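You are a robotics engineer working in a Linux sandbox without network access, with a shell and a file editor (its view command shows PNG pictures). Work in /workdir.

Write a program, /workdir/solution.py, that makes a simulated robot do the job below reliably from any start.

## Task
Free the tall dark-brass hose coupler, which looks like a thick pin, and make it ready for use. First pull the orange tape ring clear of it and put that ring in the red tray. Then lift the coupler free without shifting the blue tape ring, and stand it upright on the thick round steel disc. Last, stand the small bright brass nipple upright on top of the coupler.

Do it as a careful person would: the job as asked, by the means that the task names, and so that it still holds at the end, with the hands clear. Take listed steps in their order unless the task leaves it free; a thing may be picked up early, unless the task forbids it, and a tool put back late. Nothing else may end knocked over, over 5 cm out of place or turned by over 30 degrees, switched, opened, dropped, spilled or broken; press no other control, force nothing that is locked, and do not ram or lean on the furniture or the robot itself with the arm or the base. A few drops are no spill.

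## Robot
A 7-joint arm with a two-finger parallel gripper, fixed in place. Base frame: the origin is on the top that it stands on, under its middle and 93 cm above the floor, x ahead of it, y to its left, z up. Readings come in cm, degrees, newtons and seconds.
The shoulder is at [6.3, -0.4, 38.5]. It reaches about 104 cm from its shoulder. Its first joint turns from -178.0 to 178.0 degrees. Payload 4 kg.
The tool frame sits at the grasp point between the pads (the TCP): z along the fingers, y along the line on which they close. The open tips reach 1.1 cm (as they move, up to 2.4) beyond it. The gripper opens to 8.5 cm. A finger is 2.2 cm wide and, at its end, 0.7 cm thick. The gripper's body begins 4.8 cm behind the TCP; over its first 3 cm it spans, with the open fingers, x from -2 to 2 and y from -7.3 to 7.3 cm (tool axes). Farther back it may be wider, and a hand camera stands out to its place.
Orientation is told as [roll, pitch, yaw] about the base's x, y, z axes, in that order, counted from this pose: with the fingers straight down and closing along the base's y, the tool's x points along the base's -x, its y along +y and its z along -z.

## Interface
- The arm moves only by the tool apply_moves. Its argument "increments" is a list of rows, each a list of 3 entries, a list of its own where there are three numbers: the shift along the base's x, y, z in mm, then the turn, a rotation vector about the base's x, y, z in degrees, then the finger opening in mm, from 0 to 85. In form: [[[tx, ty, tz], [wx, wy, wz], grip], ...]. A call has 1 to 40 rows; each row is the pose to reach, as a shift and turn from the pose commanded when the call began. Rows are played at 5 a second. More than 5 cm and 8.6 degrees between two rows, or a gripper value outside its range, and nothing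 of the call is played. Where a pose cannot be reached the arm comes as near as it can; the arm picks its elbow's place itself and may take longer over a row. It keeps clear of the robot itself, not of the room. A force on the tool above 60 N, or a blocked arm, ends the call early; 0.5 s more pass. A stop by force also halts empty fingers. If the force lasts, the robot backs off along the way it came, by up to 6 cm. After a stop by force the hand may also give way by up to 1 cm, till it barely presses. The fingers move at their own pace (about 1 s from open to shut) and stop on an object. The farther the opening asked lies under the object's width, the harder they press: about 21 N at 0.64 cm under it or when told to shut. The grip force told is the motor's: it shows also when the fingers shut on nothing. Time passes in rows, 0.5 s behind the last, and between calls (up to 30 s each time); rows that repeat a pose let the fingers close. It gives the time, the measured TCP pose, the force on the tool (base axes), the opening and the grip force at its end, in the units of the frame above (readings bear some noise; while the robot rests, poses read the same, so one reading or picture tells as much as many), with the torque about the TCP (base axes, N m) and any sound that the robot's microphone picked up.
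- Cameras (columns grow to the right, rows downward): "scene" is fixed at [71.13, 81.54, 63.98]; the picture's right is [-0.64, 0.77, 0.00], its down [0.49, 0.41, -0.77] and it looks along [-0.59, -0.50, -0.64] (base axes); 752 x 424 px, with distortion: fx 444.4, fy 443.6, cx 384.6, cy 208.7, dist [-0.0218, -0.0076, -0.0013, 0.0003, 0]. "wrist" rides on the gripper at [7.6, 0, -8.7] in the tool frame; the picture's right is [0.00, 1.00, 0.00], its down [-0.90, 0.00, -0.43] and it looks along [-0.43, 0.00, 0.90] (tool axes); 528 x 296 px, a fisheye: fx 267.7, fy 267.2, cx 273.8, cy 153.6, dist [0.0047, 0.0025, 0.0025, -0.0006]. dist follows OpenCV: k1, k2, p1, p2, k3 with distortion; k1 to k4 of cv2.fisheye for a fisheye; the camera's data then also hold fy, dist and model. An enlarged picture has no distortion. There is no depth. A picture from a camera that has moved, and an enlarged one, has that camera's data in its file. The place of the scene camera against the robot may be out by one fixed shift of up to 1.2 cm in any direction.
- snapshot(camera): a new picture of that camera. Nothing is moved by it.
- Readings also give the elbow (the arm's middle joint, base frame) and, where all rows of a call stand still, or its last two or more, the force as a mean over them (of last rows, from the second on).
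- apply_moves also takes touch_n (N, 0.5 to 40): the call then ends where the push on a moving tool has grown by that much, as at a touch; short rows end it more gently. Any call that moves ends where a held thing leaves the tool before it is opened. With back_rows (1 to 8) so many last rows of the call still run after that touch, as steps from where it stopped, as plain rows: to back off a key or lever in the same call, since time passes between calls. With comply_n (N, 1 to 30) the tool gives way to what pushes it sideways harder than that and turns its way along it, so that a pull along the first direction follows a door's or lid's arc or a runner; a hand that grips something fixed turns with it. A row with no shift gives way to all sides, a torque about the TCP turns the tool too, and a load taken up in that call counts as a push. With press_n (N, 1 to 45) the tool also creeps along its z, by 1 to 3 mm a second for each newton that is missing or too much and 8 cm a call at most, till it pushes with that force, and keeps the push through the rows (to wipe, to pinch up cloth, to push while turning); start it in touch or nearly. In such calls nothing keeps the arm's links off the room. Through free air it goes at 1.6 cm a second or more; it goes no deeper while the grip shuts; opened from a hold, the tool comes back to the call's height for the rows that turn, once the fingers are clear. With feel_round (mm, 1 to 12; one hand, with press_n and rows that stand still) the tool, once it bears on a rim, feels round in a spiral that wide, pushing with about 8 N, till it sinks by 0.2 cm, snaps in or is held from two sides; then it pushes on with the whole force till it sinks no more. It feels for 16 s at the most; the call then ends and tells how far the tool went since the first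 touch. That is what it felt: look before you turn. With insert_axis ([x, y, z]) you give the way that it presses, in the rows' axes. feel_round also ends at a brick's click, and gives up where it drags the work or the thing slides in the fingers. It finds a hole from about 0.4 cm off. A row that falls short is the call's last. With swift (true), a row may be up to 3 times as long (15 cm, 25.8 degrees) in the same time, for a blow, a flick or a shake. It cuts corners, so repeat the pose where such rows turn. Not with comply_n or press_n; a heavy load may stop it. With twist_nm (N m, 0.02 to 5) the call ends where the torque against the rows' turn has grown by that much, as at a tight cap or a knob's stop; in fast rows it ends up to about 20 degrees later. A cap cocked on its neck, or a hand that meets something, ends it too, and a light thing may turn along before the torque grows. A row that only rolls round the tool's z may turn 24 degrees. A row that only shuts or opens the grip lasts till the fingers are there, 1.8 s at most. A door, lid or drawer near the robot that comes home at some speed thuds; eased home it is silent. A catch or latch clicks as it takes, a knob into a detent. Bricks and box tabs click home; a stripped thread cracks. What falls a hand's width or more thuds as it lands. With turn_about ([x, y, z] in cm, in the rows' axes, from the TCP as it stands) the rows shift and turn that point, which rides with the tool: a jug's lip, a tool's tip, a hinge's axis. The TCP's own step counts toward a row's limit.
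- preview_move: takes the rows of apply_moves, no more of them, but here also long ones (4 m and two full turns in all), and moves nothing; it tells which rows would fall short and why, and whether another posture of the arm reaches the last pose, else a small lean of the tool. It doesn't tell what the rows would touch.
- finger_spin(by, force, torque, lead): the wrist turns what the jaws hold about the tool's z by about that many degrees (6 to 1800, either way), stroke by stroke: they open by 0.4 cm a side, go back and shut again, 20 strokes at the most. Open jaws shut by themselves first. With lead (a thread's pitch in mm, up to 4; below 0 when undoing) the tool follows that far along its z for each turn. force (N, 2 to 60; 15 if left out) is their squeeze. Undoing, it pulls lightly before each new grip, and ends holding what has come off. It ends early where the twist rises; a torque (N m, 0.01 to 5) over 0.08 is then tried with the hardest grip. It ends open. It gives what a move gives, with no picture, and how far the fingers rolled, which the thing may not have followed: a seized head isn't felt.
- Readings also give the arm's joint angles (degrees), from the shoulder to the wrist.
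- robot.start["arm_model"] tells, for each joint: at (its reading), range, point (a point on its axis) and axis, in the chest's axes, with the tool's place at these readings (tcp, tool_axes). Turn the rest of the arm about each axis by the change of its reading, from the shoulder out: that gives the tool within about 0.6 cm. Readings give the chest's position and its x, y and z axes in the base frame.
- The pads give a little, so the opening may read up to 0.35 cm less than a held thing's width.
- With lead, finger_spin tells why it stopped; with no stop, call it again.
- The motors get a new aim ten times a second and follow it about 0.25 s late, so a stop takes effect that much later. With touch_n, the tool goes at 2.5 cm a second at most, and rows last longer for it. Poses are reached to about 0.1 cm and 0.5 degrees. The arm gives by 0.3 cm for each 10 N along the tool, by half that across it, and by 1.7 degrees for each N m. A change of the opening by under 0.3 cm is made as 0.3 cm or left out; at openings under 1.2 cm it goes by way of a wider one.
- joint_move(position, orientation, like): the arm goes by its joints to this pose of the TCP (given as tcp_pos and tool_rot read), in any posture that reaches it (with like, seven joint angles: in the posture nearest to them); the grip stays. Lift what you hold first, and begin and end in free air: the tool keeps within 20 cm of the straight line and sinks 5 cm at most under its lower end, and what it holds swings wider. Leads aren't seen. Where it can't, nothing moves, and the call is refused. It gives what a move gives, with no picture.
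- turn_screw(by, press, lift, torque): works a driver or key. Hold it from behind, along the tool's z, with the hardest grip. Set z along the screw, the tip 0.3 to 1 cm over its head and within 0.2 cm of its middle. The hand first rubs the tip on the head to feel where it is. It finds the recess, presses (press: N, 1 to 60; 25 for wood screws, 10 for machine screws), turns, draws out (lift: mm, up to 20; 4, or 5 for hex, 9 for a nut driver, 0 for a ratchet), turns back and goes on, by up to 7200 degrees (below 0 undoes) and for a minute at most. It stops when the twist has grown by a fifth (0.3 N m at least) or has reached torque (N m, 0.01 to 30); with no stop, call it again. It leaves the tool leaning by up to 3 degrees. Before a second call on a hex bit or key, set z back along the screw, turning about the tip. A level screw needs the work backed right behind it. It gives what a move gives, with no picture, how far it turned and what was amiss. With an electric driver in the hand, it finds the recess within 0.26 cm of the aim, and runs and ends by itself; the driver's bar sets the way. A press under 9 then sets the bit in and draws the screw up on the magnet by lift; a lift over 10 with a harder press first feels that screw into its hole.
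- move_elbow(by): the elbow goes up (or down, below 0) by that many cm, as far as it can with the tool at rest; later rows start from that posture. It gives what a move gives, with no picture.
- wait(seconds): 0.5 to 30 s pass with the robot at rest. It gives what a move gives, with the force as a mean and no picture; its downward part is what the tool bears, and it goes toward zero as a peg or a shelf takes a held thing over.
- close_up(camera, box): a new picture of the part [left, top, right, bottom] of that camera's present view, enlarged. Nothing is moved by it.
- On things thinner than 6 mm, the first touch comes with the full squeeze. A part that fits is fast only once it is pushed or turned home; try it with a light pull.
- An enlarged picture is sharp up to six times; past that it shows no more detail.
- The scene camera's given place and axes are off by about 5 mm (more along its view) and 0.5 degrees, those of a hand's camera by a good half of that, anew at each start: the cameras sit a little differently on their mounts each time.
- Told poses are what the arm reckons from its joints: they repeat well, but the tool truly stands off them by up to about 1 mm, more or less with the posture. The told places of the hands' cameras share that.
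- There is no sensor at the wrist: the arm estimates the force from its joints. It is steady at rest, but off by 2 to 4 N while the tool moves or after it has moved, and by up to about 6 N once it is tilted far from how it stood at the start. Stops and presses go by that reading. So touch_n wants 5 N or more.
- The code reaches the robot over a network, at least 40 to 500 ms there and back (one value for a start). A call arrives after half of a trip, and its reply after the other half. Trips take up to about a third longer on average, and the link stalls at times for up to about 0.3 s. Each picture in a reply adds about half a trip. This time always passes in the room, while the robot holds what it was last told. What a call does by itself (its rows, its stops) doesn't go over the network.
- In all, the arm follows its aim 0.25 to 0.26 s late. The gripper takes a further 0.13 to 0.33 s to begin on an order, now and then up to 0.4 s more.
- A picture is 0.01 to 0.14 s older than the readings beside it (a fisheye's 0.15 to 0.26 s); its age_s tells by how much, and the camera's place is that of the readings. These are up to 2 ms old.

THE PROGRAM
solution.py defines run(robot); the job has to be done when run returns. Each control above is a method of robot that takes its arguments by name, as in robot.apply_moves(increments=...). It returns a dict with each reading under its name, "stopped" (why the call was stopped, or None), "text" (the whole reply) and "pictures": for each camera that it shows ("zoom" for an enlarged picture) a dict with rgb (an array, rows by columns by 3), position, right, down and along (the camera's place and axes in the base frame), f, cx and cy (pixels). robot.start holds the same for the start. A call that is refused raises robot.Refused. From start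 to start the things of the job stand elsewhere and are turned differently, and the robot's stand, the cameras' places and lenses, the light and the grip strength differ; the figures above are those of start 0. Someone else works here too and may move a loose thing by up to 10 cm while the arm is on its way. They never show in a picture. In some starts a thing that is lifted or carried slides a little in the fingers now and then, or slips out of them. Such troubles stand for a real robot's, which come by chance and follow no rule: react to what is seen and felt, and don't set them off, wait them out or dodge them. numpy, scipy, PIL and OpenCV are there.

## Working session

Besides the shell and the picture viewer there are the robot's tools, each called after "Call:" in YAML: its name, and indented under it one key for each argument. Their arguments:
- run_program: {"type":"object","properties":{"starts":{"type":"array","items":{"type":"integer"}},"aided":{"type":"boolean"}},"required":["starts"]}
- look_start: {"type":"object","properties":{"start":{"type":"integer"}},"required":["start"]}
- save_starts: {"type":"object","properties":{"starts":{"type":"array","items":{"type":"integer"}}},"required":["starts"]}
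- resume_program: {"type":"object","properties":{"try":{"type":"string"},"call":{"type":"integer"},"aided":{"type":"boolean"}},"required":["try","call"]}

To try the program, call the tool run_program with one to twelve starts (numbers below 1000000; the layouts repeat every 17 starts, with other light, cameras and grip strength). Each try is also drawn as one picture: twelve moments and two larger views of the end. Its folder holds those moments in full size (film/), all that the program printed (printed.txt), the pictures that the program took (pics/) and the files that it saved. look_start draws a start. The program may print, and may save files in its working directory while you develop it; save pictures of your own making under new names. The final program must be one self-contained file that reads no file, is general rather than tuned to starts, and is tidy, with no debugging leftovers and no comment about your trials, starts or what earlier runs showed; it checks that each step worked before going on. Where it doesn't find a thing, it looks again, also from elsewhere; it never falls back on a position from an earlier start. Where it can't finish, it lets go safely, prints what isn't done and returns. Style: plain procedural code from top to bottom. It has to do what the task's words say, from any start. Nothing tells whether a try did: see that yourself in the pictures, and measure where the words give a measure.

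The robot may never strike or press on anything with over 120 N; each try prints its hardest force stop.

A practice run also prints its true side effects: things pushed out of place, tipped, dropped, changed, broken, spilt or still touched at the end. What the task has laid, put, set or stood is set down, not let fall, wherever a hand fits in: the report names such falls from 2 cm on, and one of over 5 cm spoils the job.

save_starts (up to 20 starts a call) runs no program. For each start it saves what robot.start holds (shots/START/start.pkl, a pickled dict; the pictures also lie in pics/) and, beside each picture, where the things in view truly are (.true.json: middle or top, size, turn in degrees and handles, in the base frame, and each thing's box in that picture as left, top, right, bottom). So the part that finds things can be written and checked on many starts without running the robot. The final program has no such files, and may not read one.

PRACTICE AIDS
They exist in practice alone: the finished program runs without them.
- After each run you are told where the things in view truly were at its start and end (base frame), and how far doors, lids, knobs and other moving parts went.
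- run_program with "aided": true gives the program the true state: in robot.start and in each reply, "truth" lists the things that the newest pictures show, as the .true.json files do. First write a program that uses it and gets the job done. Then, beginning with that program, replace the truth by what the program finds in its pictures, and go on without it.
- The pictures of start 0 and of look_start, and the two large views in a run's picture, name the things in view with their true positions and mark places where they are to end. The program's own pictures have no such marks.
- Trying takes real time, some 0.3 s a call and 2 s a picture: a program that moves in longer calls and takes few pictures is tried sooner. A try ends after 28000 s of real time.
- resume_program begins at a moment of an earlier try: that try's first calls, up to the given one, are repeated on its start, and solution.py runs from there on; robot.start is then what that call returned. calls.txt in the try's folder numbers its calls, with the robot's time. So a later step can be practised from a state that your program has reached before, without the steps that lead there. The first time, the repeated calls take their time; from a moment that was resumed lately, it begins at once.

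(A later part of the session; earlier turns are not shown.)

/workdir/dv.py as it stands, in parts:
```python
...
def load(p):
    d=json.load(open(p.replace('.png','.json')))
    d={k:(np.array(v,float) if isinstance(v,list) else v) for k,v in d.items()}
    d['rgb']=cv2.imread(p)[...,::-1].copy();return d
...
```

View /workdir/m.png

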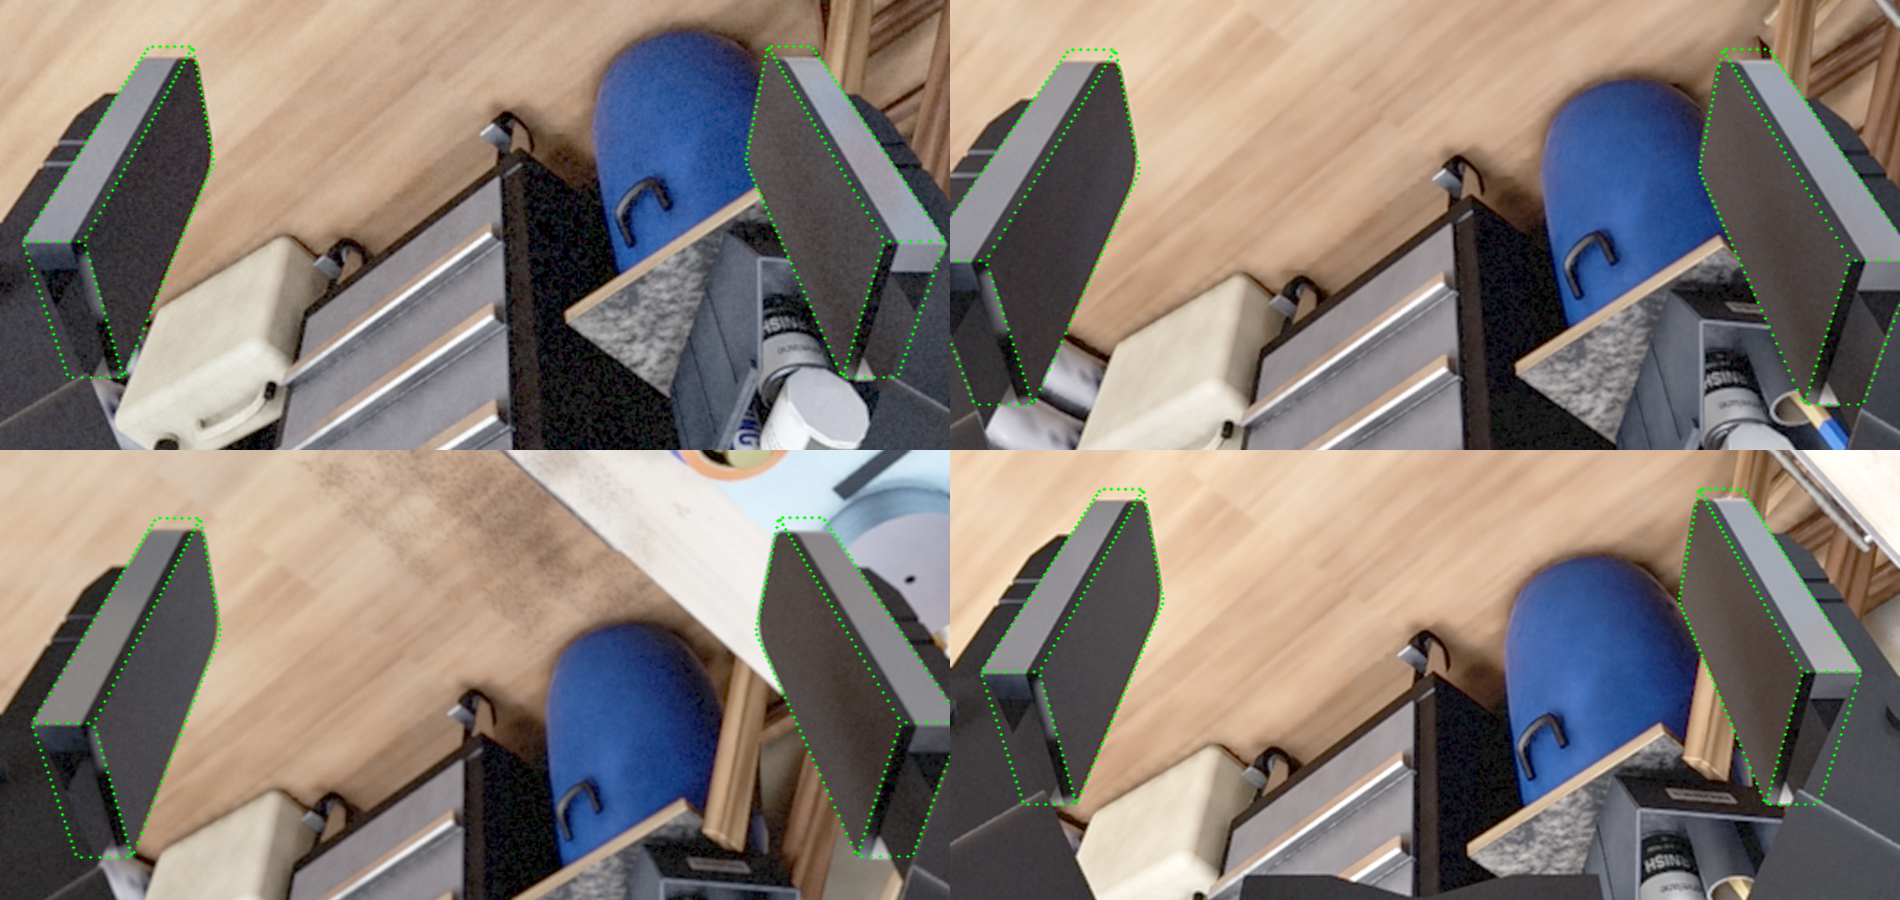

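```bash
cd /workdir && python3 - <<'E'
import pickle,numpy as np
for i in (0,3,7,14):
    s=pickle.load(open(f'shots/{i}/start.pkl','rb'))
    if i==0:
        am=s['arm_model'];print(type(am)); print(am)
    print(s['chest position'],s['chest axes'],s['tcp_pos'],s['tool_rot'],s['joint angles'])
E
grep -h -i "preview\|would fall" -r runs/00[2-5]*/printed.txt runs/00[2-5]*/log.txt 2>/dev/null | head -8; ls runs/004_start5 runs/004_start5/pics | head -40
```

```text
<class 'dict'>
{'at': [34.39, 31.02, -9.62, 88.44, 5.64, 61.01, 134.6], 'range': [[-175.0, 175.0], [-126.0, 126.0], [-175.0, 175.0], [2.0, 145.0], [-175.0, 175.0], [-117.0, 117.0], [-175.0, 175.0]], 'point': [[6.0, 0.0, -12.83], [6.3, -0.44, 0.0], [15.61, 5.15, 18.03], [24.13, 11.74, 36.12], [36.5, 25.19, 26.07], [43.0, 31.8, 20.94], [42.98, 31.82, 4.19]], 'axis': [[0.0, 0.0, 1.0], [-0.5648, 0.8253, 0.0], [-0.4253, -0.291, -0.857], [-0.675, 0.7328, 0.0861], [-0.6143, -0.6228, 0.4846], [-0.7119, 0.7023, 0.0001], [0.0, -0.0001, 1.0]], 'slides': [False, False, False, False, False, False, False], 'tcp': [42.98, 31.82, -10.01], 'tool_axes': [[-1.0, 0.0001, 0.0], [0.0001, 1.0, 0.0001], [0.0, 0.0001, -1.0]]}
[-0.0, -0.03, 38.49] [[1.0, 0.0, 0.0], [0.0, 1.0, 0.0], [0.0, 0.0, 1.0]] [42.97, 31.84, 28.47] [0.0, 0.0, 0.0] [34.4, 31.0, -9.6, 88.4, 5.6, 61.0, 134.6]
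[0.0, -0.0, 38.49] [[1.0, 0.0004, 0.0], [-0.0004, 1.0, 0.0], [0.0, 0.0, 1.0]] [41.18, 29.75, 33.81] [0.0, 0.0, 0.0] [32.2, 24.6, -11.6, 88.4, 5.2, 67.5, 135.2]
[-0.01, -0.0, 38.49] [[1.0, 0.0004, 0.0], [-0.0004, 1.0, 0.0], [0.0, 0.0, 1.0]] [0.44, 45.98, 30.61] [0.0, 0.0, 0.0] [92.2, 26.4, -6.7, 91.6, 3.4, 62.2, 80.2]
[-0.01, 0.02, 38.49] [[1.0, -0.0002, 0.0], [0.0002, 1.0, 0.0], [0.0, 0.0, 1.0]] [53.94, 6.79, 30.78] [0.1, -0.1, 0.0] [-25.2, 41.6, -59.4, 86.0, 36.6, 73.3, 141.5]
{'stopped': None, 'text': 'would fall short: row 1 (row 1: joint 4 at its end (1 is at the shoulder); short by 30.2 cm and 0.0 degrees; no clear posture reaches the last pose from here)', 'would fall short': 'row 1 (row 1: joint 4 at its end (1 is at the shoulder); short by 30.2 cm and 0.0 degrees; no clear posture reaches the last pose from here)', 'truth': [{'name': 'nineteen millimetre orange insulating tape', 'centre': [19.8, 55.2, 4.2], 'size': [6.4, 6.4, 1.9], 'yaw': -45.0, 'tilt': 0, 'foot_top_z': [3.3, 5.2]}, {'name': 'red sorting tray', 'centre': [2.8, 55.2, 2.1], 'size': [14.0, 10.0, 3.5], 'yaw': -45.0, 'tilt': 0, 'foot_top_z': [0.3, 3.8]}, {'name': 'hose coupler', 'centre': [19.8, 55.2, 3.8], 'size': [3.2, 2.8, 7.0], 'yaw': -45.0, 'tilt': 0, 'foot_top_z': [0.3, 7.3]}, {'name': 'steel flange', 'centre': [31.4, 68.2, 1.7], 'size': [10.0, 10.0, 2.8], 'yaw': -45.0, 'tilt': 0, 'foot_top_z': [0.3, 3.1]}, {'name': 'hose nipple', 'centre': [39.2, 64.9, 1.5], 'size': [2.3, 2.0, 3.0], 'yaw': -16.0, 'tilt': 0, 'foot_top_z': [0.0, 3.0]}, {'name': 'thirty millimetre blue insulating tape', 'centre': [19.8, 55.2, 1.8], 'size': [7.6, 7.6, 3.0], 'yaw': -45.0, 'tilt': 0, 'foot_top_z': [0.3, 3.3]}, {'name': 'repair mat', 'centre': [16.2, 63.6, 0.2], 'size': [25.0, 40.0, 0.3], 'yaw': -43.0, 'tilt': 0, 'foot_top_z':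 [0.0, 0.3]}, {'name': 'strap buckle', 'centre': [22.0, 67.6, 1.0], 'size': [12.6, 2.3, 1.3], 'yaw': -35.0, 'tilt': 0, 'foot_top_z': [0.3, 1.6]}, {'name': 'orange screwdriver', 'centre': [18.5, 61.6, -14.0], 'size': [22.8, 2.8, 2.4], 'yaw': 139.0, 'tilt': 1, 'foot_top_z': [-15.3, -12.6]}, {'name': 'blue screwdriver', 'centre': [7.5, 46.9, -14.0], 'size': [18.4, 2.8, 2.4], 'yaw': 143.0, 'tilt': 1, 'foot_top_z': [-15.3, -12.7]}, {'name': 'black screwdriver', 'centre': [22.2, 66.0, -14.0], 'size': [24.4, 2.8, 2.4], 'yaw': 133.0, 'tilt': 1, 'foot_top_z': [-15.3, -12.6]}, {'name': 'battery pack', 'centre': [-8.1, 32.9, 4.6], 'size': [7.6, 11.2, 5.2], 'yaw': 45.0, 'tilt': 0, 'foot_top_z': [2.0, 7.2]}, {'name': 'first bench drawer', 'centre': [10.9, 56.3, -14.0], 'handles': [[26.7, 40.5, -11.2]], 'moves': 'slides', 'axis': [0.71, -0.71, 0.0], 'now': 0.0, 'shut_open': [0.0, 39.7]}, {'name': 'battery holder', 'centre': [-8.1, 32.9, 1.0], 'size': [10.0, 14.0, 2.0], 'yaw': 45.0, 'tilt': 0, 'foot_top_z': [0.0, 2.0]}], 'pictures': {}}
runs/004_start5:
calls.txt
film
film.png
pics
printed.txt
solution.py

runs/004_start5/pics:
000_scene.json
000_scene.png
000_wrist.json
000_wrist.png
002_wrist.json
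002_wrist.png
003_zoom.json
003_zoom.png
008_wrist.json
008_wrist.png
009_zoom.json
009_zoom.png
010_zoom.json
010_zoom.png
013_wrist.json
013_wrist.png
014_zoom.json
014_zoom.png
020_zoom.json
020_zoom.png
022_wrist.json
022_wrist.png
023_zoom.json
023_zoom.png
026_wrist.json
026_wrist.png
027_zoom.json
027_zoom.png
028_zoom.json
028_zoom.png
033_wrist.json
```

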